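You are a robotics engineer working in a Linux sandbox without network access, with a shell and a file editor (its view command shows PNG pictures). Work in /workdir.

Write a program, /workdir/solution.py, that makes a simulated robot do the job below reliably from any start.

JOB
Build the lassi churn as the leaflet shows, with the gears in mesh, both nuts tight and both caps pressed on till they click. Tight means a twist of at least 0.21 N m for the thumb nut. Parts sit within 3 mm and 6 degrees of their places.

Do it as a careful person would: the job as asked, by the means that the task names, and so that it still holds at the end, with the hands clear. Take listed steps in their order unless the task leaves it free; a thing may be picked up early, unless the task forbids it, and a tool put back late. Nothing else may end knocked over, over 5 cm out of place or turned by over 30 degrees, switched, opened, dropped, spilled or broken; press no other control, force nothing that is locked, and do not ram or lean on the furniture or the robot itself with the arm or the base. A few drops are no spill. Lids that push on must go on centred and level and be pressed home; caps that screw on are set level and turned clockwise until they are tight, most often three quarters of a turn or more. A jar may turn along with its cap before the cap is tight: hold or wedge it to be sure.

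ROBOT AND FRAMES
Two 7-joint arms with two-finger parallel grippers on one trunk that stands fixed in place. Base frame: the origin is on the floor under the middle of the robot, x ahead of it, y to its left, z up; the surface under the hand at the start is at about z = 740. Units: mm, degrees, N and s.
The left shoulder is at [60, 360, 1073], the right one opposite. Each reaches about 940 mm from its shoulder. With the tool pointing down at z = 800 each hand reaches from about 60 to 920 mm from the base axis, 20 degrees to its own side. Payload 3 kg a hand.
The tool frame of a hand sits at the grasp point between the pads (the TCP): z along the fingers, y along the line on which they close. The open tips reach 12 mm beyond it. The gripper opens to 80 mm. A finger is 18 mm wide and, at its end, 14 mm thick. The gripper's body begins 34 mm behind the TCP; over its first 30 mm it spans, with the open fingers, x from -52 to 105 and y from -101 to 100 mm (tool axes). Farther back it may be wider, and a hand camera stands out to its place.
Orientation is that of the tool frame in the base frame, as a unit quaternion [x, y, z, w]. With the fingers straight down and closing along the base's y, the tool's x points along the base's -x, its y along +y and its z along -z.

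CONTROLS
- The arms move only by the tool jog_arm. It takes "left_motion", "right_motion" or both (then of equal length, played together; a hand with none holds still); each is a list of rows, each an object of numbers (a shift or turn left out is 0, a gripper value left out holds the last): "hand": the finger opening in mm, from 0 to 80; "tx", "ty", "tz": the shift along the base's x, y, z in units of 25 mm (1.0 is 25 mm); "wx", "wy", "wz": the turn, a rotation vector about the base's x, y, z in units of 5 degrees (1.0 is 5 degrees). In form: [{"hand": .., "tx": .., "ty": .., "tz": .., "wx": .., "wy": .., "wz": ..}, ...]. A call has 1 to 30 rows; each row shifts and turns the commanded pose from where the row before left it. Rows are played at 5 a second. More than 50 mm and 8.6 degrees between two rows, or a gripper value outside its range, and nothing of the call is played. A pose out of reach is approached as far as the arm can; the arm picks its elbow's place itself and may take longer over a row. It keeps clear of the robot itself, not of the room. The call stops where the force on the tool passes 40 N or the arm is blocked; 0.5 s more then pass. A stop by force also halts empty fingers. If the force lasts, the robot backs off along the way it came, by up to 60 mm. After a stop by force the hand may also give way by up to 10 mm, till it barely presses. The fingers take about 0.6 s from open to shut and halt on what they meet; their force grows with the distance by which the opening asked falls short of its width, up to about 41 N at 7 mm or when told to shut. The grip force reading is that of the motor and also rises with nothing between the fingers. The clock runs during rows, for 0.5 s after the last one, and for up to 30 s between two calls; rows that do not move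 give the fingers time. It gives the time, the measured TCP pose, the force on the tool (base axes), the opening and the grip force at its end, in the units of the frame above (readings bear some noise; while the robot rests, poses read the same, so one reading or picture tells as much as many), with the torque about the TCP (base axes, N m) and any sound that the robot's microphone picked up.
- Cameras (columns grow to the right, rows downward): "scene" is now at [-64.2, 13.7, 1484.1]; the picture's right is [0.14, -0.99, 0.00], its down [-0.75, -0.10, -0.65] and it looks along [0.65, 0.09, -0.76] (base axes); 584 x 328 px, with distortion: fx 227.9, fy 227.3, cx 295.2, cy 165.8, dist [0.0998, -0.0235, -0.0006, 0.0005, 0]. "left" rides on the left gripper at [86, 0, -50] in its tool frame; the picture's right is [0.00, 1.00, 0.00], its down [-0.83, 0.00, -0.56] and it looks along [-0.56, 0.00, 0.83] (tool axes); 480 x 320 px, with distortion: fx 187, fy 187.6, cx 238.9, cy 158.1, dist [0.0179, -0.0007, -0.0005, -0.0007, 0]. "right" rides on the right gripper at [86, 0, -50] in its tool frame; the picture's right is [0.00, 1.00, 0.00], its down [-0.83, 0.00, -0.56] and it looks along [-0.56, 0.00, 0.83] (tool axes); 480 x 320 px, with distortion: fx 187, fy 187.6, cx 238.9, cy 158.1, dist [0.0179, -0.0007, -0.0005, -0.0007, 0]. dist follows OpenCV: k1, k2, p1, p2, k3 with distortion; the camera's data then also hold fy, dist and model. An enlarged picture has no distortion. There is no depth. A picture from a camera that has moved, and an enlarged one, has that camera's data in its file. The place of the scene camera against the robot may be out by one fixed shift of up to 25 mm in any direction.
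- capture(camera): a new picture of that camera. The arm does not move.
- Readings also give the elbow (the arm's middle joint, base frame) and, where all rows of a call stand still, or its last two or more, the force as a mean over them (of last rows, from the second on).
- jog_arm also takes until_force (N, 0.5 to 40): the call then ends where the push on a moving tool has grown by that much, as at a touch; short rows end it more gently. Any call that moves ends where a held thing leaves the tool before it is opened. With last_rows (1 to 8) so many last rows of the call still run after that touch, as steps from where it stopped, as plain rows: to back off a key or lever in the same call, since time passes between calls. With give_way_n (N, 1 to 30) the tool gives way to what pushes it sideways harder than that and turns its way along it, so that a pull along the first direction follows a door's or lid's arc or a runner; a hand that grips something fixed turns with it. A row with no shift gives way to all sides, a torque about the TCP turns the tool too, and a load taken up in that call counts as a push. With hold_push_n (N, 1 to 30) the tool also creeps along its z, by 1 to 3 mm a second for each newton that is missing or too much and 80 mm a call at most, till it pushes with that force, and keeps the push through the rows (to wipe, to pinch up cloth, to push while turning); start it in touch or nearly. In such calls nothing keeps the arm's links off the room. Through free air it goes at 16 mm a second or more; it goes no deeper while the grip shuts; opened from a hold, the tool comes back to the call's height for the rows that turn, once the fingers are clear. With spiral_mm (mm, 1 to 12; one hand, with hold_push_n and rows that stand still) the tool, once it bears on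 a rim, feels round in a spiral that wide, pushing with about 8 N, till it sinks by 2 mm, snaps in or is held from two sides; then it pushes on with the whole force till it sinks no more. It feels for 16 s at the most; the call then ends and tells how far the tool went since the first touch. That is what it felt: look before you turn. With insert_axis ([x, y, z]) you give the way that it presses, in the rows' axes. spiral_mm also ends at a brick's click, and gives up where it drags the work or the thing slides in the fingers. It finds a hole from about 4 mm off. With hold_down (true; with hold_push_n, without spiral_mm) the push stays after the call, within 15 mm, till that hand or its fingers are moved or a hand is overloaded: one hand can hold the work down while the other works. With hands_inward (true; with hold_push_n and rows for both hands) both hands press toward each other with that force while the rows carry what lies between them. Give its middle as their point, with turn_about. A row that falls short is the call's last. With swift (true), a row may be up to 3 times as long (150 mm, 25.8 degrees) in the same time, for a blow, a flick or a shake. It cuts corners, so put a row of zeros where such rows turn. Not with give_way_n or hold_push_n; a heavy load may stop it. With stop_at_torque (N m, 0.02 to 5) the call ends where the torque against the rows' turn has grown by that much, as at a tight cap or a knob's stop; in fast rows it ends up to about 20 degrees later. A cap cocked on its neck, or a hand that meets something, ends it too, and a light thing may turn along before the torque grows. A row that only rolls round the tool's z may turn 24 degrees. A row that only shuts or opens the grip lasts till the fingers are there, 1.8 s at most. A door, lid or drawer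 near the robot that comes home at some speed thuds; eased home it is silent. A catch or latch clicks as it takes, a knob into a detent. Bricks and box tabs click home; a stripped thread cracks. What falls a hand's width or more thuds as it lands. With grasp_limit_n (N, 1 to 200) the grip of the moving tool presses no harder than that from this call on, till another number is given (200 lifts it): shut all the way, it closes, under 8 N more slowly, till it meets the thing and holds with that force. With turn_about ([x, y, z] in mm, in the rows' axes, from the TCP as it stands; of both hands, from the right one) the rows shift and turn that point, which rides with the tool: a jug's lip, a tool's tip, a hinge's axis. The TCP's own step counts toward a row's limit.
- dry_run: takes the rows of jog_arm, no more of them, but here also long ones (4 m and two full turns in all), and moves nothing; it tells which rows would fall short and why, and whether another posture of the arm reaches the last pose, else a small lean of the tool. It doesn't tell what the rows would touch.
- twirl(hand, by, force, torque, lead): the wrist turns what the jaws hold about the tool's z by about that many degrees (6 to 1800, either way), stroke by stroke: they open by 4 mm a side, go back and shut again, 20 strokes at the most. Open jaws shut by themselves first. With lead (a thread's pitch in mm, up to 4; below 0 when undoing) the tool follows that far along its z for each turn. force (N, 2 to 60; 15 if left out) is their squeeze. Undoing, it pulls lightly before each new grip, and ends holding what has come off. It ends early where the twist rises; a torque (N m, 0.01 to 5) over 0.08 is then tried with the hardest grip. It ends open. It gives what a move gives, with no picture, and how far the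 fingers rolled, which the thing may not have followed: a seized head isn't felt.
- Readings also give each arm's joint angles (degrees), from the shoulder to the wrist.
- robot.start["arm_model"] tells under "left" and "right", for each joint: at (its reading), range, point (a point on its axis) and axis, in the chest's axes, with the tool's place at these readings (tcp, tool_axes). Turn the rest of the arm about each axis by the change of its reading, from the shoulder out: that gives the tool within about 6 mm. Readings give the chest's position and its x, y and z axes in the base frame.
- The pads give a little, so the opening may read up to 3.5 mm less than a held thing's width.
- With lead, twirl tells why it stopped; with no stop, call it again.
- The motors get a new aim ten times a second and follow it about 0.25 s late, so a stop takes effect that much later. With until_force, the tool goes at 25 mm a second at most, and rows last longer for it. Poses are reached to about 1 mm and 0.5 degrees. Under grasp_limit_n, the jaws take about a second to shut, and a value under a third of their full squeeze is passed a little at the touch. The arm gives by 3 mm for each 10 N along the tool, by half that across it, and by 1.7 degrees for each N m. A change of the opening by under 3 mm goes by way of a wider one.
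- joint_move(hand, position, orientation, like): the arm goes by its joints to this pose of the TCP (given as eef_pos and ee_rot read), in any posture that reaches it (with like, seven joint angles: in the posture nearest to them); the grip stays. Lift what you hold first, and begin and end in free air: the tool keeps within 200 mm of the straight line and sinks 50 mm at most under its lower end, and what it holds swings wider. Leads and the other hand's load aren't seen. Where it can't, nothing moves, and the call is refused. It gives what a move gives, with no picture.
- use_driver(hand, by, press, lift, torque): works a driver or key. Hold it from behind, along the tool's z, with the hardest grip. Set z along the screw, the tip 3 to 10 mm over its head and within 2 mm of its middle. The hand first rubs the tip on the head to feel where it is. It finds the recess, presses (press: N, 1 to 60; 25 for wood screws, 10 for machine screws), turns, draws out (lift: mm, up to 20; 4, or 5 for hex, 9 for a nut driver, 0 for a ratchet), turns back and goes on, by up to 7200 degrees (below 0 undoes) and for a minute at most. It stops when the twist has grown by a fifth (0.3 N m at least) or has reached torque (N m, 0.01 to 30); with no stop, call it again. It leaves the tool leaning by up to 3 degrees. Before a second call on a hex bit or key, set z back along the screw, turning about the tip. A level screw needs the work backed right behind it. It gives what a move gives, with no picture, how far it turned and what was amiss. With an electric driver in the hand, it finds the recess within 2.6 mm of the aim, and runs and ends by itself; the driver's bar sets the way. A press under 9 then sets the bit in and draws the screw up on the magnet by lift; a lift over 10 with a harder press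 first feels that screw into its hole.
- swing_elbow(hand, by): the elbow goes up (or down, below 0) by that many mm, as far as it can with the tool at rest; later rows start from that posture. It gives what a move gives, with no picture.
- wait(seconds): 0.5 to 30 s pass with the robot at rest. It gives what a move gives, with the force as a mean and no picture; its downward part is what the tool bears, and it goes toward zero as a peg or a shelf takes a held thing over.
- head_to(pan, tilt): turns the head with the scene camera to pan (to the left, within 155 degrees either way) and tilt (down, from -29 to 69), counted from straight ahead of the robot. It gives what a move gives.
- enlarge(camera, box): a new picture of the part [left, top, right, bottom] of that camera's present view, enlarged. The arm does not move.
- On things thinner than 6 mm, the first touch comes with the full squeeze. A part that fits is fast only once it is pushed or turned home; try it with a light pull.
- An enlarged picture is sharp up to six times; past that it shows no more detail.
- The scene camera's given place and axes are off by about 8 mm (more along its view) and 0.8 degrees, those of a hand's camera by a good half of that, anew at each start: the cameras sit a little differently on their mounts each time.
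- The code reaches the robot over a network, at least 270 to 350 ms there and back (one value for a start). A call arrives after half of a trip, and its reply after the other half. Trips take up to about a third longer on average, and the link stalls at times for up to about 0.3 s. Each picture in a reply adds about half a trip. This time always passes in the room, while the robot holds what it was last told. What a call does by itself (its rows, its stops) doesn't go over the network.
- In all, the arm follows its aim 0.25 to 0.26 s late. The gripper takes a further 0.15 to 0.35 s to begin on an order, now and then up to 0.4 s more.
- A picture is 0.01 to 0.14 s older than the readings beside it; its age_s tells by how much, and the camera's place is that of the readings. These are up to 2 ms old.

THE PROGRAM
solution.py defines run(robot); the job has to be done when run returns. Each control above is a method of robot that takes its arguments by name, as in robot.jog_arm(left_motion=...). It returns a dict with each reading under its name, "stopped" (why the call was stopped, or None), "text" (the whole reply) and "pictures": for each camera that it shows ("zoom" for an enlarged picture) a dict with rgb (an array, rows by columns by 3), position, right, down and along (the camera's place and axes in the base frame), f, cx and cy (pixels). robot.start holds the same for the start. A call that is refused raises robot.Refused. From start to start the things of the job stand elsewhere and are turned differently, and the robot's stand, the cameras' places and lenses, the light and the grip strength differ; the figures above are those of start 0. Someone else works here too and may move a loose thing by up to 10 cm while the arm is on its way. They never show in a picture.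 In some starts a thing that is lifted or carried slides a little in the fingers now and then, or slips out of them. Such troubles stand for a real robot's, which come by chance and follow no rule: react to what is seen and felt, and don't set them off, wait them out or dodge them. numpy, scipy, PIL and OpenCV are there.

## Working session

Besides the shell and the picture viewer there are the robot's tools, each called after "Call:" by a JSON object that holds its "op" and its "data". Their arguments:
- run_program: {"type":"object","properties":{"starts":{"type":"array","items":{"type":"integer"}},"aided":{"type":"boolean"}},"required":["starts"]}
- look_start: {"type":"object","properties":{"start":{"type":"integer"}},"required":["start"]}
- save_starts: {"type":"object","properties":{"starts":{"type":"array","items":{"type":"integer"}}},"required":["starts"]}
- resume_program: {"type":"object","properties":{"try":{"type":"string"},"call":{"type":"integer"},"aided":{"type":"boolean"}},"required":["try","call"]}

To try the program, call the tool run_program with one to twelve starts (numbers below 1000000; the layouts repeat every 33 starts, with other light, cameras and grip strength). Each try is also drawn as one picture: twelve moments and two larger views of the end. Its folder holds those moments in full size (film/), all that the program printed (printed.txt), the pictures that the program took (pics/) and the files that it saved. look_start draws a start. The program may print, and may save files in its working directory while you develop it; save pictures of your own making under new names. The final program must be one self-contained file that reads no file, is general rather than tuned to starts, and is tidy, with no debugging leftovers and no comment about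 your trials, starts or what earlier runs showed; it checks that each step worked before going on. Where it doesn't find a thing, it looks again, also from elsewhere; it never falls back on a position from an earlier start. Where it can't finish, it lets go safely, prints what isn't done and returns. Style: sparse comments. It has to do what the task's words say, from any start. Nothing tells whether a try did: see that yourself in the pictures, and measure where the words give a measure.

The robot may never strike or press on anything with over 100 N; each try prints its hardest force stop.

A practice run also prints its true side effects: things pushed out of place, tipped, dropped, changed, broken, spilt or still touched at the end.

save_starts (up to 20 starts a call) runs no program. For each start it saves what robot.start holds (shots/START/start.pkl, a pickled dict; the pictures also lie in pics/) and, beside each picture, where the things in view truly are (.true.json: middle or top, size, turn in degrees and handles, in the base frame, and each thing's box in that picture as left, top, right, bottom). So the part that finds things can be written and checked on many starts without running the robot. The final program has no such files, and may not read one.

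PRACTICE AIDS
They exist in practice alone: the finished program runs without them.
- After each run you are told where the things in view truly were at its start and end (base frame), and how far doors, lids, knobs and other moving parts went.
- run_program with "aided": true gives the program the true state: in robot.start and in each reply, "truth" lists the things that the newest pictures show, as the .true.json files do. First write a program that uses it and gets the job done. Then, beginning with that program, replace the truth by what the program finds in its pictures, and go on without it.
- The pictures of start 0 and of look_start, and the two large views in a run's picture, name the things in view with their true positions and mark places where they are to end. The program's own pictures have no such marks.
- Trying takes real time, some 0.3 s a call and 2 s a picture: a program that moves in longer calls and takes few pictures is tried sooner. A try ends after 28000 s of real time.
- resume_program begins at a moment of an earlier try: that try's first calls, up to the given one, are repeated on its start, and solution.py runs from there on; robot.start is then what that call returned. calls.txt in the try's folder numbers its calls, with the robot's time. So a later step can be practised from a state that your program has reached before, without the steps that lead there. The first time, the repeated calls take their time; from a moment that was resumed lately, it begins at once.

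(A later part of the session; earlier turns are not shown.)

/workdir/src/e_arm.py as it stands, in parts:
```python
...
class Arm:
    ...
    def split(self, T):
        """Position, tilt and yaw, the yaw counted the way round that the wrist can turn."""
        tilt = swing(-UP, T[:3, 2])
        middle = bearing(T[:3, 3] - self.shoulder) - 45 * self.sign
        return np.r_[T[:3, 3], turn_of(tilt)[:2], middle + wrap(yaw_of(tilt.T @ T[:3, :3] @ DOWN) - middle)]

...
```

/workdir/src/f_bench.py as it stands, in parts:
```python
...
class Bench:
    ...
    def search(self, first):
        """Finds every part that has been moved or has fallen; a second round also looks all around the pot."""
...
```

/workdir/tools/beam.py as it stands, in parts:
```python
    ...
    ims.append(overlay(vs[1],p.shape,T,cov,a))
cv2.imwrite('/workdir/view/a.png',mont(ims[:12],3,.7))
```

Call:
{"op": "run_program", "data": {"starts": [144,145,146,147,148,149,150,151,152,153,154,155]}}

```text
start 144: the program ran to its end; ended at 1287 s after 509 calls; force stops 0; side effects: none; picture: runs/035_start144/film.png
truly, at the start (base frame, mm): churn base middle [419.0, 16.0, 821.0], turned 160.0 degrees; churn pot middle [671.0, 336.0, 784.0], turned 95.0 degrees; churn shaft middle [786.0, 267.0, 824.0], turned -97.0 degrees; paddle wheel middle [510.0, 422.0, 749.0], turned -141.0 degrees; paddle wheel middle [634.0, 464.0, 749.0], turned -62.0 degrees; paddle spacer middle [604.0, 218.0, 746.0], turned -108.0 degrees; pot lid middle [413.0, 235.0, 751.0], turned 28.0 degrees; pillar middle [603.0, -92.0, 796.0], turned 60.0 degrees; pillar middle [550.0, -299.0, 796.0], turned 103.0 degrees; bridge middle [721.0, 118.0, 765.0], turned -89.0 degrees; shaft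 bush middle [489.0, -211.0, 749.0], turned 17.0 degrees; axle collar middle [477.0, -134.0, 744.0], turned -139.0 degrees; small gear middle [661.0, -332.0, 750.0], turned 150.0 degrees; crank gear middle [720.0, -181.0, 767.0], turned 163.0 degrees; thumb nut middle [692.0, -58.0, 747.0], turned 21.0 degrees; thumb nut middle [565.0, 165.0, 747.0], turned -139.0 degrees
truly, at the end (base frame, mm): churn base middle [418.0, 17.0, 821.0], turned 160.0 degrees; churn pot middle [418.0, 17.0, 806.0], turned 62.0 degrees; churn shaft middle [419.0, 17.0, 845.0], turned -118.0 degrees; paddle wheel middle [419.0, 17.0, 797.0], turned -178.0 degrees; paddle wheel middle [419.0, 18.0, 827.0], turned 122.0 degrees; paddle spacer middle [419.0, 17.0, 812.0], turned -117.0 degrees; pot lid middle [418.0, 18.0, 855.0], turned -6.0 degrees; pillar middle [521.0, -20.0, 818.0], turned 79.0 degrees; pillar middle [314.0, 53.0, 818.0], turned 130.0 degrees; bridge middle [418.0, 17.0, 899.0], turned -20.0 degrees; small gear middle [419.0, 17.0, 906.0], turned -121.0 degrees; crank gear middle [466.0, -1.0, 923.0], turned -24.0 degrees; thumb nut middle [314.0, 54.0, 895.0], turned -11.0 degrees; thumb nut middle [521.0, -20.0, 895.0], turned -148.0 degrees; shaft cap middle [419.0, 17.0, 924.0], turned -168.0 degrees; axle cap middle [467.0, 0.0, 924.0], turned 128.0 degrees
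Trying again because the pillar slipped out of the fingers.
Trying again because the collar is no longer where it was.
The churn is built.

start 145: the program ran to its end; ended at 1331 s after 502 calls; force stops 0; side effects: none; picture: runs/035_start145/film.png
truly, at the start (base frame, mm): churn base middle [557.0, 158.0, 821.0], turned 51.0 degrees; churn pot middle [766.0, 521.0, 784.0], turned 142.0 degrees; churn shaft middle [786.0, 357.0, 824.0], turned -88.0 degrees; paddle wheel middle [620.0, 382.0, 749.0], turned -22.0 degrees; paddle wheel middle [307.0, 449.0, 749.0], turned 71.0 degrees; paddle spacer middle [843.0, 423.0, 746.0], turned -15.0 degrees; pot lid middle [485.0, 397.0, 751.0], turned -80.0 degrees; pillar middle [674.0, -37.0, 796.0], turned 38.0 degrees; pillar middle [797.0, -50.0, 796.0], turned -121.0 degrees; bridge middle [737.0, 167.0, 765.0], turned -88.0 degrees; shaft bush middle [548.0, -84.0, 749.0], turned -125.0 degrees; axle collar middle [726.0, -142.0, 744.0], turned 74.0 degrees; small gear middle [749.0, -216.0, 750.0], turned -23.0 degrees; crank gear middle [585.0, -172.0, 767.0], turned -15.0 degrees; thumb nut middle [734.0, -82.0, 747.0], turned 126.0 degrees; thumb nut middle [358.0, -32.0, 747.0], turned -165.0 degrees
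truly, at the end (base frame, mm): churn base middle [555.0, 156.0, 821.0], turned 50.0 degrees; churn pot middle [555.0, 156.0, 806.0], turned 95.0 degrees; churn shaft middle [555.0, 157.0, 845.0], turned -96.0 degrees; paddle wheel middle [555.0, 156.0, 797.0], turned -36.0 degrees; paddle spacer middle [555.0, 157.0, 812.0], turned 180.0 degrees; pot lid middle [554.0, 157.0, 855.0], turned -115.0 degrees; pillar middle [626.0, 239.0, 818.0], turned 51.0 degrees; pillar middle [483.0, 72.0, 818.0], turned -72.0 degrees; bridge middle [555.0, 156.0, 899.0], turned -131.0 degrees; shaft bush middle [555.0, 157.0, 886.0], turned -146.0 degrees; axle collar middle [522.0, 117.0, 892.0], turned 86.0 degrees; small gear middle [554.0, 157.0, 906.0], turned 28.0 degrees; crank gear middle [521.0, 117.0, 923.0], turned -136.0 degrees; thumb nut middle [626.0, 240.0, 895.0], turned 65.0 degrees; thumb nut middle [483.0, 73.0, 895.0], turned 173.0 degrees; shaft cap middle [554.0, 157.0, 924.0], turned 173.0 degrees
Trying again because the wheel slipped out of the fingers.
Trying again because the collar is no longer where it was.
The churn is built.

start 146: the program ran to its end; ended at 1099 s after 414 calls; force stops 0; side effects: none; picture: runs/035_start146/film.png
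truly, at the start (base frame, mm): churn base middle [584.0, 169.0, 821.0], turned -82.0 degrees; churn pot middle [748.0, 491.0, 784.0], turned -32.0 degrees; churn shaft middle [754.0, 377.0, 824.0], turned -91.0 degrees; paddle wheel middle [351.0, 573.0, 749.0], turned -160.0 degrees; paddle wheel middle [512.0, 533.0, 749.0], turned -69.0 degrees; paddle spacer middle [628.0, 591.0, 746.0], turned -11.0 degrees; pot lid middle [574.0, 410.0, 751.0], turned -99.0 degrees; pillar middle [741.0, -102.0, 796.0], turned -7.0 degrees; pillar middle [650.0, -239.0, 796.0], turned -22.0 degrees; bridge middle [714.0, 157.0, 765.0], turned -94.0 degrees; shaft bush middle [790.0, 76.0, 749.0], turned 159.0 degrees; axle collar middle [446.0, 207.0, 744.0], turned 78.0 degrees; small gear middle [436.0, -97.0, 750.0], turned 12.0 degrees; crank gear middle [853.0, -201.0, 767.0], turned -111.0 degrees; thumb nut middle [589.0, -83.0, 747.0], turned -65.0 degrees; thumb nut middle [751.0, -14.0, 747.0], turned -176.0 degrees
truly, at the end (base frame, mm): churn base middle [581.0, 167.0, 821.0], turned -83.0 degrees; churn pot middle [580.0, 167.0, 806.0], turned -66.0 degrees; churn shaft middle [580.0, 167.0, 845.0], turned -117.0 degrees; paddle wheel middle [580.0, 166.0, 797.0], turned -117.0 degrees; paddle spacer middle [581.0, 167.0, 812.0], turned -166.0 degrees; pot lid middle [580.0, 168.0, 855.0], turned -123.0 degrees; pillar middle [594.0, 58.0, 818.0], turned 6.0 degrees; pillar middle [566.0, 276.0, 818.0], turned -22.0 degrees; bridge middle [581.0, 168.0, 899.0], turned -83.0 degrees; shaft bush middle [580.0, 168.0, 886.0], turned 97.0 degrees; axle collar middle [588.0, 117.0, 892.0], turned 20.0 degrees; small gear middle [580.0, 169.0, 906.0], turned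 6.0 degrees; crank gear middle [587.0, 117.0, 923.0], turned -91.0 degrees; thumb nut middle [595.0, 58.0, 895.0], turned -76.0 degrees; thumb nut middle [566.0, 276.0, 895.0], turned 150.0 degrees; shaft cap middle [581.0, 169.0, 924.0], turned -55.0 degrees
The churn is built.

start 147: the program ran to its end; ended at 1134 s after 435 calls; force stops 0; side effects: none; picture: runs/035_start147/film.png
truly, at the start (base frame, mm): churn base middle [593.0, 173.0, 821.0], turned -91.0 degrees; churn pot middle [870.0, 478.0, 784.0], turned 98.0 degrees; churn shaft middle [728.0, 460.0, 824.0], turned -82.0 degrees; paddle wheel middle [486.0, 578.0, 749.0], turned -154.0 degrees; paddle wheel middle [612.0, 553.0, 749.0], turned -97.0 degrees; paddle spacer middle [379.0, 256.0, 746.0], turned 127.0 degrees; pot lid middle [530.0, 425.0, 751.0], turned -148.0 degrees; pillar middle [697.0, -68.0, 796.0], turned -81.0 degrees; pillar middle [667.0, -159.0, 796.0], turned -59.0 degrees; bridge middle [739.0, 157.0, 765.0], turned -110.0 degrees; shaft bush middle [462.0, 21.0, 749.0], turned 155.0 degrees; axle collar middle [767.0, -273.0, 744.0], turned -100.0 degrees; small gear middle [609.0, -240.0, 750.0], turned -66.0 degrees; crank gear middle [468.0, -91.0, 767.0], turned 13.0 degrees; thumb nut middle [731.0, -143.0, 747.0], turned -75.0 degrees; thumb nut middle [612.0, -129.0, 747.0], turned -169.0 degrees
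truly, at the end (base frame, mm): churn base middle [591.0, 173.0, 821.0], turned -91.0 degrees; churn pot middle [591.0, 173.0, 806.0], turned 79.0 degrees; churn shaft middle [591.0, 173.0, 845.0], turned -114.0 degrees; paddle wheel middle [592.0, 174.0, 827.0], turned 66.0 degrees; paddle wheel middle [591.0, 173.0, 797.0], turned -174.0 degrees; pot lid middle [591.0, 174.0, 855.0], turned -168.0 degrees; pillar middle [593.0, 283.0, 818.0], turned -52.0 degrees; pillar middle [590.0, 63.0, 818.0], turned -31.0 degrees; bridge middle [592.0, 173.0, 899.0], turned -91.0 degrees; shaft bush middle [592.0, 174.0, 886.0], turned -169.0 degrees; small gear middle [592.0, 174.0, 906.0], turned -53.0 degrees; crank gear middle [591.0, 122.0, 923.0], turned -94.0 degrees; thumb nut middle [593.0, 283.0, 895.0], turned -34.0 degrees; thumb nut middle [590.0, 63.0, 895.0], turned -164.0 degrees; axle cap middle [591.0, 121.0, 924.0], turned 149.0 degrees; kulfi stand middle [595.0, -616.0, 784.0], turned -90.0 degrees
The churn is built.

start 148: the program ran to its end; ended at 1163 s after 422 calls; force stops 0; side effects: none; picture: runs/035_start148/film.png
truly, at the start (base frame, mm): churn base middle [561.0, -9.0, 821.0], turned -89.0 degrees; churn pot middle [819.0, 342.0, 784.0], turned -89.0 degrees; churn shaft middle [683.0, 213.0, 824.0], turned -87.0 degrees; paddle wheel middle [333.0, 287.0, 749.0], turned 175.0 degrees; paddle wheel middle [688.0, 345.0, 749.0], turned -37.0 degrees; paddle spacer middle [699.0, -37.0, 746.0], turned 149.0 degrees; pot lid middle [560.0, 240.0, 751.0], turned -102.0 degrees; pillar middle [538.0, -228.0, 796.0], turned -30.0 degrees; pillar middle [621.0, -359.0, 796.0], turned 48.0 degrees; bridge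 middle [771.0, 45.0, 765.0], turned -82.0 degrees; shaft bush middle [704.0, -310.0, 749.0], turned 71.0 degrees; axle collar middle [886.0, -285.0, 744.0], turned -167.0 degrees; small gear middle [489.0, -334.0, 750.0], turned 82.0 degrees; crank gear middle [400.0, 92.0, 767.0], turned -26.0 degrees; thumb nut middle [726.0, -236.0, 747.0], turned 165.0 degrees; thumb nut middle [547.0, -365.0, 747.0], turned -3.0 degrees
truly, at the end (base frame, mm): churn base middle [560.0, -9.0, 821.0], turned -89.0 degrees; churn pot middle [561.0, -9.0, 806.0], turned -118.0 degrees; churn shaft middle [561.0, -9.0, 845.0], turned -114.0 degrees; paddle wheel middle [560.0, -9.0, 797.0], turned -54.0 degrees; paddle spacer middle [561.0, -9.0, 812.0], turned -158.0 degrees; pot lid middle [562.0, -9.0, 855.0], turned -119.0 degrees; pillar middle [558.0, 101.0, 818.0], turned -24.0 degrees; pillar middle [562.0, -119.0, 818.0], turned 84.0 degrees; bridge middle [560.0, -9.0, 899.0], turned -89.0 degrees; shaft bush middle [560.0, -9.0, 886.0], turned 106.0 degrees; axle collar middle [560.0, -60.0, 892.0], turned -137.0 degrees; small gear middle [561.0, -9.0, 906.0], turned 128.0 degrees; crank gear middle [561.0, -60.0, 923.0], turned -90.0 degrees; thumb nut middle [559.0, 101.0, 895.0], turned 171.0 degrees; thumb nut middle [562.0, -119.0, 895.0], turned 27.0 degrees; shaft cap middle [561.0, -9.0, 924.0], turned 27.0 degrees
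The churn is built.

start 149: the program ran to its end; ended at 1125 s after 412 calls; force stops 0; side effects: none; picture: runs/035_start149/film.png
truly, at the start (base frame, mm): churn base middle [451.0, 43.0, 821.0], turned -8.0 degrees; churn pot middle [855.0, 385.0, 784.0], turned -158.0 degrees; churn shaft middle [671.0, 142.0, 824.0], turned -87.0 degrees; paddle wheel middle [660.0, 461.0, 749.0], turned -83.0 degrees; paddle wheel middle [426.0, 230.0, 749.0], turned -176.0 degrees; paddle spacer middle [709.0, 253.0, 746.0], turned -24.0 degrees; pot lid middle [596.0, 326.0, 751.0], turned -63.0 degrees; pillar middle [711.0, -342.0, 796.0], turned 120.0 degrees; pillar middle [521.0, -104.0, 796.0], turned 118.0 degrees; bridge middle [742.0, 71.0, 765.0], turned -92.0 degrees; shaft bush middle [734.0, -213.0, 749.0], turned -164.0 degrees; axle collar middle [796.0, 4.0, 744.0], turned 75.0 degrees; small gear middle [647.0, 0.0, 750.0], turned 97.0 degrees; crank gear middle [700.0, -121.0, 767.0], turned -89.0 degrees; thumb nut middle [502.0, -197.0, 747.0], turned -21.0 degrees; thumb nut middle [403.0, -95.0, 747.0], turned 111.0 degrees
truly, at the end (base frame, mm): churn base middle [451.0, 42.0, 821.0], turned -8.0 degrees; churn pot middle [451.0, 43.0, 806.0], turned -143.0 degrees; churn shaft middle [452.0, 43.0, 845.0], turned -113.0 degrees; paddle wheel middle [452.0, 44.0, 827.0], turned 126.0 degrees; paddle wheel middle [452.0, 43.0, 797.0], turned -173.0 degrees; paddle spacer middle [451.0, 44.0, 812.0], turned -55.0 degrees; pot lid middle [451.0, 43.0, 855.0], turned -95.0 degrees; pillar middle [342.0, 57.0, 818.0], turned -175.0 degrees; pillar middle [560.0, 28.0, 818.0], turned 158.0 degrees; bridge middle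 [452.0, 43.0, 899.0], turned 172.0 degrees; shaft bush middle [453.0, 43.0, 886.0], turned -83.0 degrees; axle collar middle [401.0, 50.0, 892.0], turned 55.0 degrees; small gear middle [453.0, 44.0, 906.0], turned 67.0 degrees; crank gear middle [401.0, 50.0, 923.0], turned 171.0 degrees; thumb nut middle [342.0, 57.0, 895.0], turned 20.0 degrees; thumb nut middle [560.0, 27.0, 895.0], turned 67.0 degrees
The churn is built.

start 150: the program ran to its end; ended at 1294 s after 514 calls; force stops 0; side effects: none; picture: runs/035_start150/film.png
truly, at the start (base frame, mm): churn base middle [533.0, 21.0, 821.0], turned 177.0 degrees; churn pot middle [773.0, 233.0, 784.0], turned -104.0 degrees; churn shaft middle [876.0, 174.0, 824.0], turned -96.0 degrees; paddle wheel middle [834.0, 396.0, 749.0], turned -173.0 degrees; paddle wheel middle [696.0, 363.0, 749.0], turned 124.0 degrees; paddle spacer middle [755.0, 57.0, 746.0], turned -90.0 degrees; pot lid middle [530.0, 258.0, 751.0], turned -113.0 degrees; pillar middle [675.0, -134.0, 796.0], turned -76.0 degrees; pillar middle [764.0, -96.0, 796.0], turned 63.0 degrees; bridge middle [684.0, 132.0, 765.0], turned -179.0 degrees; shaft bush middle [613.0, -92.0, 749.0], turned -119.0 degrees; axle collar middle [638.0, -188.0, 744.0], turned -119.0 degrees; small gear middle [704.0, -254.0, 750.0], turned -66.0 degrees; crank gear middle [892.0, -258.0, 767.0], turned -29.0 degrees; thumb nut middle [782.0, -305.0, 747.0], turned 149.0 degrees; thumb nut middle [510.0, -224.0, 747.0], turned -77.0 degrees
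truly, at the end (base frame, mm): churn base middle [533.0, 22.0, 821.0], turned 177.0 degrees; churn pot middle [533.0, 22.0, 806.0], turned -106.0 degrees; churn shaft middle [533.0, 22.0, 845.0], turned -168.0 degrees; paddle wheel middle [533.0, 22.0, 827.0], turned 133.0 degrees; paddle wheel middle [533.0, 22.0, 797.0], turned 72.0 degrees; paddle spacer middle [533.0, 21.0, 812.0], turned 27.0 degrees; pot lid middle [534.0, 22.0, 855.0], turned -127.0 degrees; pillar middle [423.0, 27.0, 818.0], turned -30.0 degrees; pillar middle [643.0, 16.0, 818.0], turned 48.0 degrees; bridge middle [533.0, 21.0, 899.0], turned 177.0 degrees; shaft bush middle [533.0, 22.0, 886.0], turned 158.0 degrees; axle collar middle [481.0, 25.0, 892.0], turned -25.0 degrees; small gear middle [534.0, 22.0, 906.0], turned 16.0 degrees; crank gear middle [482.0, 24.0, 923.0], turned 171.0 degrees; thumb nut middle [642.0, 16.0, 895.0], turned 133.0 degrees; thumb nut middle [423.0, 27.0, 895.0], turned -21.0 degrees
Trying again because the wheel slipped out of the fingers.
Trying again because the crank is no longer where it was.
The churn is built.

start 151: the program ran to its end; ended at 1171 s after 450 calls; force stops 0; side effects: none; picture: runs/035_start151/film.png
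truly, at the start (base frame, mm): churn base middle [482.0, 113.0, 821.0], turned -166.0 degrees; churn pot middle [884.0, 464.0, 784.0], turned 140.0 degrees; churn shaft middle [816.0, 295.0, 824.0], turned -85.0 degrees; paddle wheel middle [412.0, 293.0, 749.0], turned 47.0 degrees; paddle wheel middle [523.0, 429.0, 749.0], turned 7.0 degrees; paddle spacer middle [527.0, 334.0, 746.0], turned -113.0 degrees; pot lid middle [668.0, 383.0, 751.0], turned -128.0 degrees; pillar middle [805.0, -247.0, 796.0], turned 114.0 degrees; pillar middle [497.0, -249.0, 796.0], turned 106.0 degrees; bridge middle [768.0, 115.0, 765.0], turned -93.0 degrees; shaft bush middle [796.0, -48.0, 749.0], turned -161.0 degrees; axle collar middle [600.0, -244.0, 744.0], turned 62.0 degrees; small gear middle [407.0, -106.0, 750.0], turned -14.0 degrees; crank gear middle [721.0, -72.0, 767.0], turned 87.0 degrees; thumb nut middle [555.0, -69.0, 747.0], turned 157.0 degrees; thumb nut middle [602.0, -133.0, 747.0], turned 180.0 degrees
truly, at the end (base frame, mm): churn base middle [482.0, 112.0, 821.0], turned -165.0 degrees; churn pot middle [482.0, 112.0, 806.0], turned 109.0 degrees; churn shaft middle [481.0, 112.0, 845.0], turned -107.0 degrees; paddle wheel middle [481.0, 112.0, 797.0], turned -47.0 degrees; paddle spacer middle [481.0, 112.0, 812.0], turned -134.0 degrees; pot lid middle [482.0, 113.0, 855.0], turned -158.0 degrees; pillar middle [375.0, 85.0, 818.0], turned 141.0 degrees; bridge middle [481.0, 113.0, 899.0], turned 15.0 degrees; shaft bush middle [481.0, 113.0, 886.0], turned 176.0 degrees; small gear middle [481.0, 113.0, 906.0], turned -47.0 degrees; crank gear middle [531.0, 126.0, 923.0], turned 10.0 degrees; thumb nut middle [588.0, 140.0, 895.0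], turned -153.0 degrees; thumb nut middle [375.0, 84.0, 895.0], turned -168.0 degrees; shaft cap middle [481.0, 112.0, 924.0], turned -55.0 degrees; axle cap middle [531.0, 126.0, 924.0], turned -130.0 degrees
Trying again because the bridge is no longer where it was.
The churn is built.

start 152: the program ran to its end; ended at 1103 s after 406 calls; force stops 0; side effects: none; picture: runs/035_start152/film.png
truly, at the start (base frame, mm): churn base middle [597.0, 91.0, 821.0], turned -99.0 degrees; churn pot middle [894.0, 443.0, 784.0], turned 110.0 degrees; churn shaft middle [767.0, 332.0, 824.0], turned -62.0 degrees; paddle wheel middle [560.0, 434.0, 749.0], turned -140.0 degrees; paddle wheel middle [384.0, 261.0, 749.0], turned -152.0 degrees; paddle spacer middle [653.0, 375.0, 746.0], turned 151.0 degrees; pot lid middle [372.0, 402.0, 751.0], turned 97.0 degrees; pillar middle [617.0, -135.0, 796.0], turned 75.0 degrees; pillar middle [716.0, -140.0, 796.0], turned 107.0 degrees; bridge middle [733.0, 91.0, 765.0], turned -86.0 degrees; shaft bush middle [471.0, 241.0, 749.0], turned 150.0 degrees; axle collar middle [593.0, -219.0, 744.0], turned 21.0 degrees; small gear middle [864.0, -215.0, 750.0], turned 115.0 degrees; crank gear middle [465.0, -164.0, 767.0], turned 56.0 degrees; thumb nut middle [644.0, -186.0, 747.0], turned 61.0 degrees; thumb nut middle [516.0, -293.0, 747.0], turned 74.0 degrees
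truly, at the end (base frame, mm): churn base middle [597.0, 91.0, 821.0], turned -99.0 degrees; churn pot middle [597.0, 91.0, 806.0], turned 121.0 degrees; churn shaft middle [597.0, 91.0, 845.0], turned -88.0 degrees; paddle wheel middle [597.0, 92.0, 797.0], turned -148.0 degrees; paddle wheel middle [597.0, 92.0, 827.0], turned -148.0 degrees; paddle spacer middle [597.0, 91.0, 812.0], turned 124.0 degrees; pot lid middle [597.0, 92.0, 855.0], turned 69.0 degrees; pillar middle [579.0, -17.0, 818.0], turned 83.0 degrees; pillar middle [614.0, 200.0, 818.0], turned 152.0 degrees; bridge middle [597.0, 91.0, 899.0], turned -99.0 degrees; shaft bush middle [597.0, 92.0, 886.0], turned 123.0 degrees; axle collar middle [589.0, 41.0, 892.0], turned 77.0 degrees; small gear middle [598.0, 92.0, 906.0], turned 152.0 degrees; crank gear middle [589.0, 41.0, 923.0], turned -100.0 degrees; thumb nut middle [615.0, 200.0, 895.0], turned 69.0 degrees; thumb nut middle [578.0, -17.0, 895.0], turned 70.0 degrees
The churn is built.

start 153: the program ran to its end; ended at 1432 s after 579 calls; force stops 0; side effects: none; picture: runs/035_start153/film.png
truly, at the start (base frame, mm): churn base middle [531.0, 203.0, 821.0], turned -180.0 degrees; churn pot middle [801.0, 502.0, 784.0], turned -49.0 degrees; churn shaft middle [788.0, 385.0, 824.0], turned -99.0 degrees; paddle wheel middle [567.0, 505.0, 749.0], turned 145.0 degrees; paddle wheel middle [673.0, 519.0, 749.0], turned -98.0 degrees; paddle spacer middle [578.0, 584.0, 746.0], turned 115.0 degrees; pot lid middle [509.0, 380.0, 751.0], turned 76.0 degrees; pillar middle [563.0, -213.0, 796.0], turned 137.0 degrees; pillar middle [902.0, -124.0, 796.0], turned -64.0 degrees; bridge middle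 [734.0, 185.0, 765.0], turned -95.0 degrees; shaft bush middle [650.0, -158.0, 749.0], turned -48.0 degrees; axle collar middle [599.0, 55.0, 744.0], turned -175.0 degrees; small gear middle [735.0, -48.0, 750.0], turned 88.0 degrees; crank gear middle [734.0, -213.0, 767.0], turned -25.0 degrees; thumb nut middle [677.0, -22.0, 747.0], turned -157.0 degrees; thumb nut middle [534.0, -22.0, 747.0], turned 83.0 degrees
truly, at the end (base frame, mm): churn base middle [531.0, 203.0, 821.0], turned 179.0 degrees; churn pot middle [531.0, 203.0, 806.0], turned -120.0 degrees; churn shaft middle [531.0, 203.0, 845.0], turned -120.0 degrees; paddle wheel middle [531.0, 203.0, 827.0], turned 120.0 degrees; paddle wheel middle [531.0, 203.0, 797.0], turned -120.0 degrees; paddle spacer middle [530.0, 203.0, 812.0], turned -41.0 degrees; pot lid middle [530.0, 203.0, 855.0], turned 52.0 degrees; pillar middle [641.0, 202.0, 818.0], turned 138.0 degrees; pillar middle [421.0, 205.0, 818.0], turned -40.0 degrees; bridge middle [532.0, 203.0, 899.0], turned 179.0 degrees; shaft bush middle [531.0, 203.0, 886.0], turned 121.0 degrees; axle collar middle [481.0, 204.0, 892.0], turned -92.0 degrees; small gear middle [531.0, 203.0, 906.0], turned 180.0 degrees; crank gear middle [480.0, 204.0, 923.0], turned 179.0 degrees; thumb nut middle [641.0, 202.0, 895.0], turned 178.0 degrees; thumb nut middle [421.0, 204.0, 895.0], turned -6.0 degrees
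Trying again because the wheel slipped out of the fingers.
Trying again because the pillar slipped out of the fingers.
Trying again because the pillar slipped out of the fingers.
Trying again because the nut slipped out of the fingers.
The churn is built.

start 154: the program ran to its end; ended at 1241 s after 487 calls; force stops 0; side effects: none; picture: runs/035_start154/film.png
truly, at the start (base frame, mm): churn base middle [575.0, 121.0, 821.0], turned -89.0 degrees; churn pot middle [933.0, 421.0, 784.0], turned -19.0 degrees; churn shaft middle [740.0, 328.0, 824.0], turned -82.0 degrees; paddle wheel middle [337.0, 319.0, 749.0], turned -144.0 degrees; paddle wheel middle [609.0, 511.0, 749.0], turned 66.0 degrees; paddle spacer middle [457.0, 66.0, 746.0], turned 128.0 degrees; pot lid middle [544.0, 385.0, 751.0], turned -91.0 degrees; pillar middle [556.0, 295.0, 796.0], turned 78.0 degrees; pillar middle [915.0, -226.0, 796.0], turned -174.0 degrees; bridge middle [735.0, 125.0, 765.0], turned -90.0 degrees; shaft bush middle [501.0, -57.0, 749.0], turned -162.0 degrees; axle collar middle [625.0, -233.0, 744.0], turned -57.0 degrees; small gear middle [598.0, -96.0, 750.0], turned -175.0 degrees; crank gear middle [728.0, -137.0, 767.0], turned 141.0 degrees; thumb nut middle [839.0, -166.0, 747.0], turned -159.0 degrees; thumb nut middle [567.0, -225.0, 747.0], turned 114.0 degrees
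truly, at the end (base frame, mm): churn base middle [573.0, 122.0, 821.0], turned -89.0 degrees; churn pot middle [573.0, 123.0, 806.0], turned -50.0 degrees; churn shaft middle [572.0, 121.0, 845.0], turned -101.0 degrees; paddle wheel middle [572.0, 122.0, 797.0], turned -161.0 degrees; paddle wheel middle [572.0, 121.0, 827.0], turned -41.0 degrees; paddle spacer middle [572.0, 122.0, 812.0], turned -177.0 degrees; pot lid middle [573.0, 123.0, 855.0], turned -96.0 degrees; pillar middle [574.0, 11.0, 818.0], turned 122.0 degrees; pillar middle [571.0, 232.0, 818.0], turned -72.0 degrees; bridge middle [573.0, 121.0, 899.0], turned -89.0 degrees; shaft bush middle [572.0, 121.0, 886.0], turned -133.0 degrees; axle collar middle [574.0, 69.0, 892.0], turned -26.0 degrees; small gear middle [571.0, 121.0, 906.0], turned 127.0 degrees; crank gear middle [574.0, 69.0, 923.0], turned -100.0 degrees; thumb nut middle [571.0, 232.0, 895.0], turned -115.0 degrees; thumb nut middle [575.0, 12.0, 895.0], turned 147.0 degrees
The churn is built.

start 155: the program ran to its end; ended at 1145 s after 450 calls; force stops 0; side effects: none; picture: runs/035_start155/film.png
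truly, at the start (base frame, mm): churn base middle [570.0, 175.0, 821.0], turned -90.0 degrees; churn pot middle [804.0, 517.0, 784.0], turned 131.0 degrees; churn shaft middle [717.0, 359.0, 824.0], turned -86.0 degrees; paddle wheel middle [541.0, 558.0, 749.0], turned 102.0 degrees; paddle wheel middle [352.0, 394.0, 749.0], turned 148.0 degrees; paddle spacer middle [443.0, 152.0, 746.0], turned -105.0 degrees; pot lid middle [558.0, 414.0, 751.0], turned -79.0 degrees; pillar middle [679.0, 272.0, 796.0], turned 137.0 degrees; pillar middle [576.0, -132.0, 796.0], turned 25.0 degrees; bridge middle [735.0, 175.0, 765.0], turned -90.0 degrees; shaft bush middle [436.0, 77.0, 749.0], turned -68.0 degrees; axle collar middle [786.0, 167.0, 744.0], turned 95.0 degrees; small gear middle [478.0, -238.0, 750.0], turned 43.0 degrees; crank gear middle [656.0, -30.0, 767.0], turned 25.0 degrees; thumb nut middle [381.0, -27.0, 747.0], turned -169.0 degrees; thumb nut middle [466.0, 8.0, 747.0], turned -3.0 degrees
truly, at the end (base frame, mm): churn base middle [568.0, 173.0, 821.0], turned -91.0 degrees; churn pot middle [569.0, 173.0, 806.0], turned 101.0 degrees; churn shaft middle [569.0, 173.0, 845.0], turned -94.0 degrees; paddle wheel middle [569.0, 173.0, 797.0], turned -34.0 degrees; paddle wheel middle [569.0, 173.0, 827.0], turned 86.0 degrees; paddle spacer middle [568.0, 173.0, 812.0], turned -149.0 degrees; pot lid middle [568.0, 173.0, 855.0], turned -111.0 degrees; pillar middle [571.0, 283.0, 818.0], turned 130.0 degrees; pillar middle [567.0, 64.0, 818.0], turned 41.0 degrees; bridge middle [569.0, 174.0, 899.0], turned -91.0 degrees; shaft bush middle [569.0, 173.0, 886.0], turned -150.0 degrees; axle collar middle [568.0, 123.0, 892.0], turned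 16.0 degrees; small gear middle [569.0, 173.0, 906.0], turned 86.0 degrees; crank gear middle [568.0, 123.0, 923.0], turned -91.0 degrees; thumb nut middle [571.0, 283.0, 895.0], turned -154.0 degrees; thumb nut middle [566.0, 63.0, 895.0], turned 15.0 degrees
Trying again because the blue cap is no longer where it was.
The churn is built.
```

```bash
cd /workdir && cp solution.py bak/final_1100.py && ls runs/035_start149 runs/035_start149/film | head -40; grep -n twirl runs/035_start149/calls.txt | cut -c1-260; tail -12 runs/035_start149/calls.txt | cut -c1-220; cat runs/035_start149/printed.txt | head
```

```text
runs/035_start149:
calls.txt
film
film.png
pics
printed.txt
solution.py

runs/035_start149/film:
00_0s.png
01_27s.png
02_87s.png
03_118s.png
04_151s.png
05_214s.png
06_269s.png
07_381s.png
08_531s.png
09_741s.png
10_1051s.png
11_1125s.png
236:236 530.7 s twirl
240:240 597.5 s twirl
244:244 636.5 s twirl
268:268 740.6 s twirl
272:272 807.2 s twirl
276:276 847.1 s twirl
401 1103.3 s enlarge
402 1103.9 s enlarge
403 1106.8 s jog_arm
404 1107.2 s enlarge
405 1110.5 s jog_arm
406 1111.8 s jog_arm
407 1113.5 s jog_arm
408 1114.9 s jog_arm
409 1116.6 s jog_arm
410 1117.0 s enlarge
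411 1124.0 s jog_arm
412 1125.3 s jog_arm
The churn is built.
```

View /workdir/runs/035_start153/film.png

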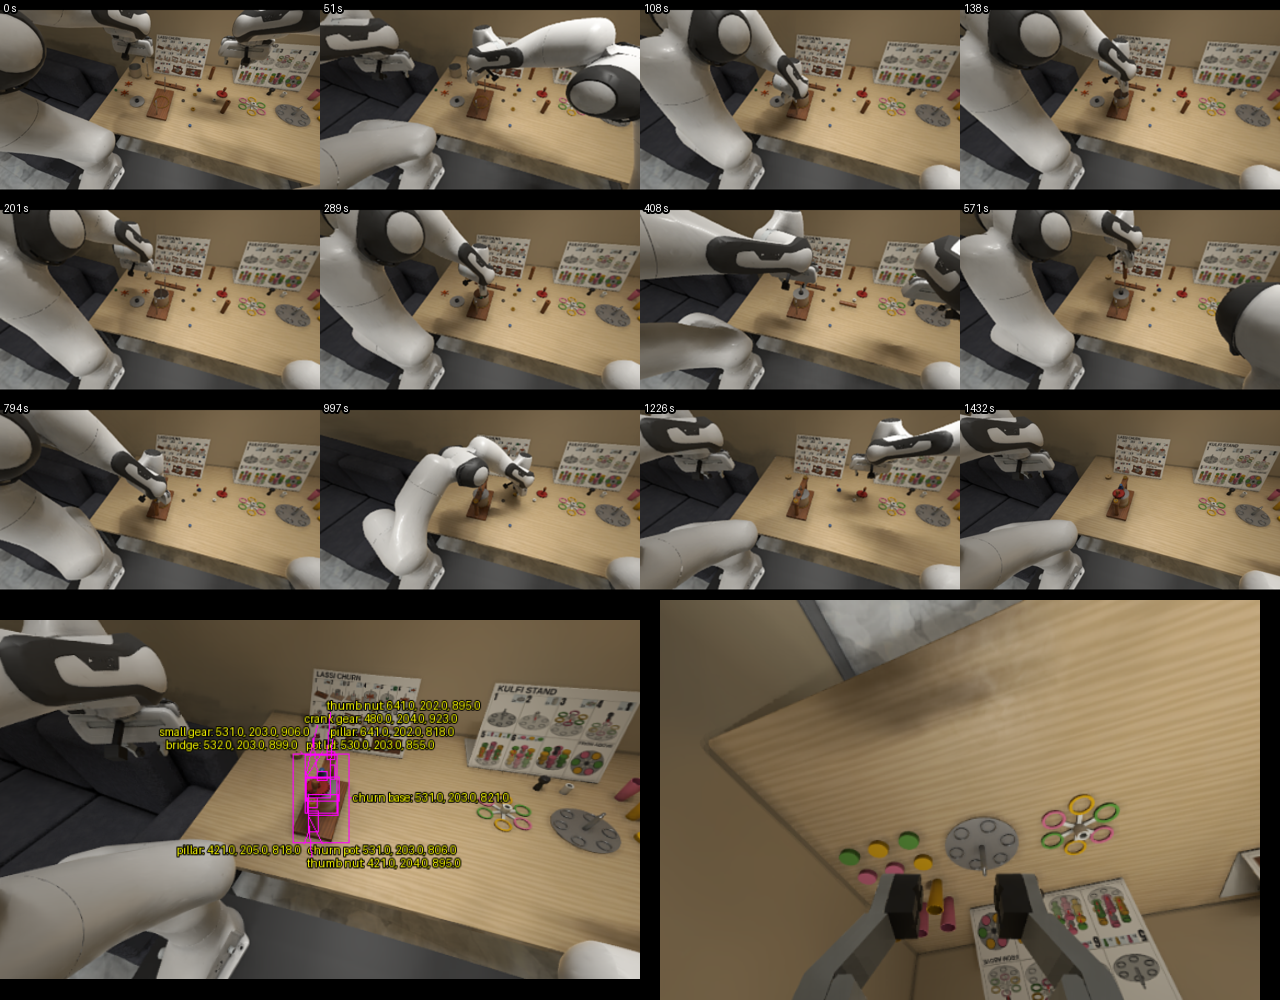

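```bash
cd /workdir && cat > tools/ends.py <<'E'
import sys,glob,cv2,numpy as np,re
ims=[]
for d in sorted(glob.glob(f'/workdir/runs/{sys.argv[1]}_start*')):
    fs=sorted(glob.glob(d+'/pics/*zoom*.png')+glob.glob(d+'/pics/*zoom*.jpg'),key=lambda f:int(re.search(r'/(\d+)_[^/]*$',f).group(1)))
    a=cv2.resize(cv2.imread(fs[-1]),(300,200)); e=cv2.imread(sorted(glob.glob(d+'/film/*'))[-1]); h,w=e.shape[:2]
    e=cv2.resize(e[int(.30*h):int(.68*h),int(.45*w):int(.665*w)],(200,200),interpolation=cv2.INTER_CUBIC)
    im=np.clip(255*(np.hstack([a,e])/255.)**.75,0,255).astype(np.uint8); cv2.putText(im,d.split('start')[-1],(3,15),0,.55,(0,255,255),2); ims.append(im)
while len(ims)%3: ims.append(ims[0]*0)
cv2.imwrite('/workdir/view/a.png',np.vstack([np.hstack(ims[i:i+3]) for i in range(0,len(ims),3)]))
E
python3 tools/ends.py 035; for d in runs/035_start*; do echo -n "${d##*start}:$(grep -c twirl $d/calls.txt) "; done
```

```text
144:6 145:7 146:6 147:6 148:6 149:6 150:6 151:6 152:6 153:6 154:6 155:6 
```

View /workdir/view/a.png

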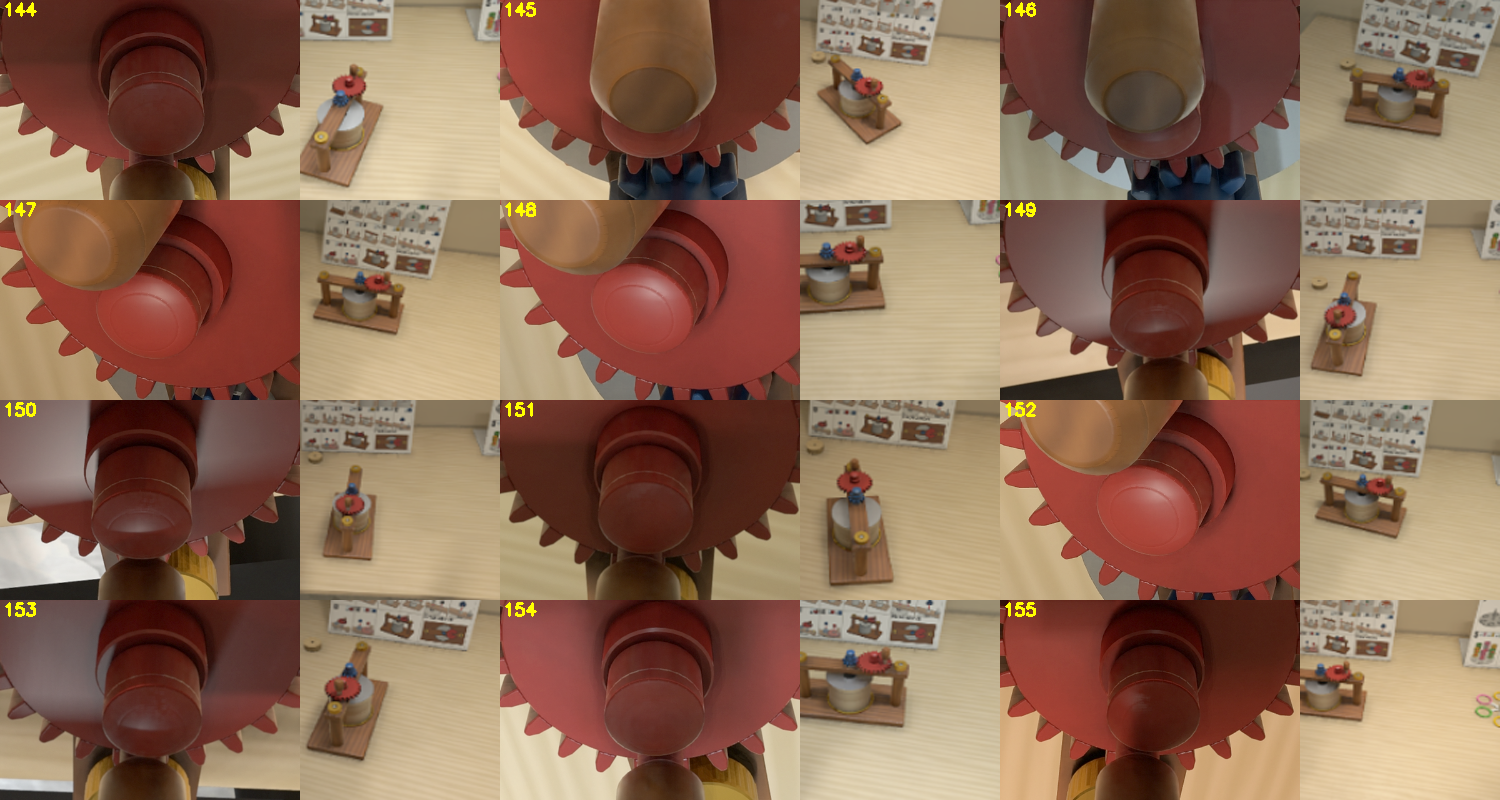

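```bash
cd /workdir && cmp solution.py bak/final_1100.py && echo same && python3 -m py_compile solution.py && wc -l solution.py && grep -nE "open\(|np\.load|pickle|imread|imwrite|truth" solution.py | head; python3 tools/lint.py
```

```text
same
1928 solution.py
unused def run
undefined set()
long [] trailing []
words []
```

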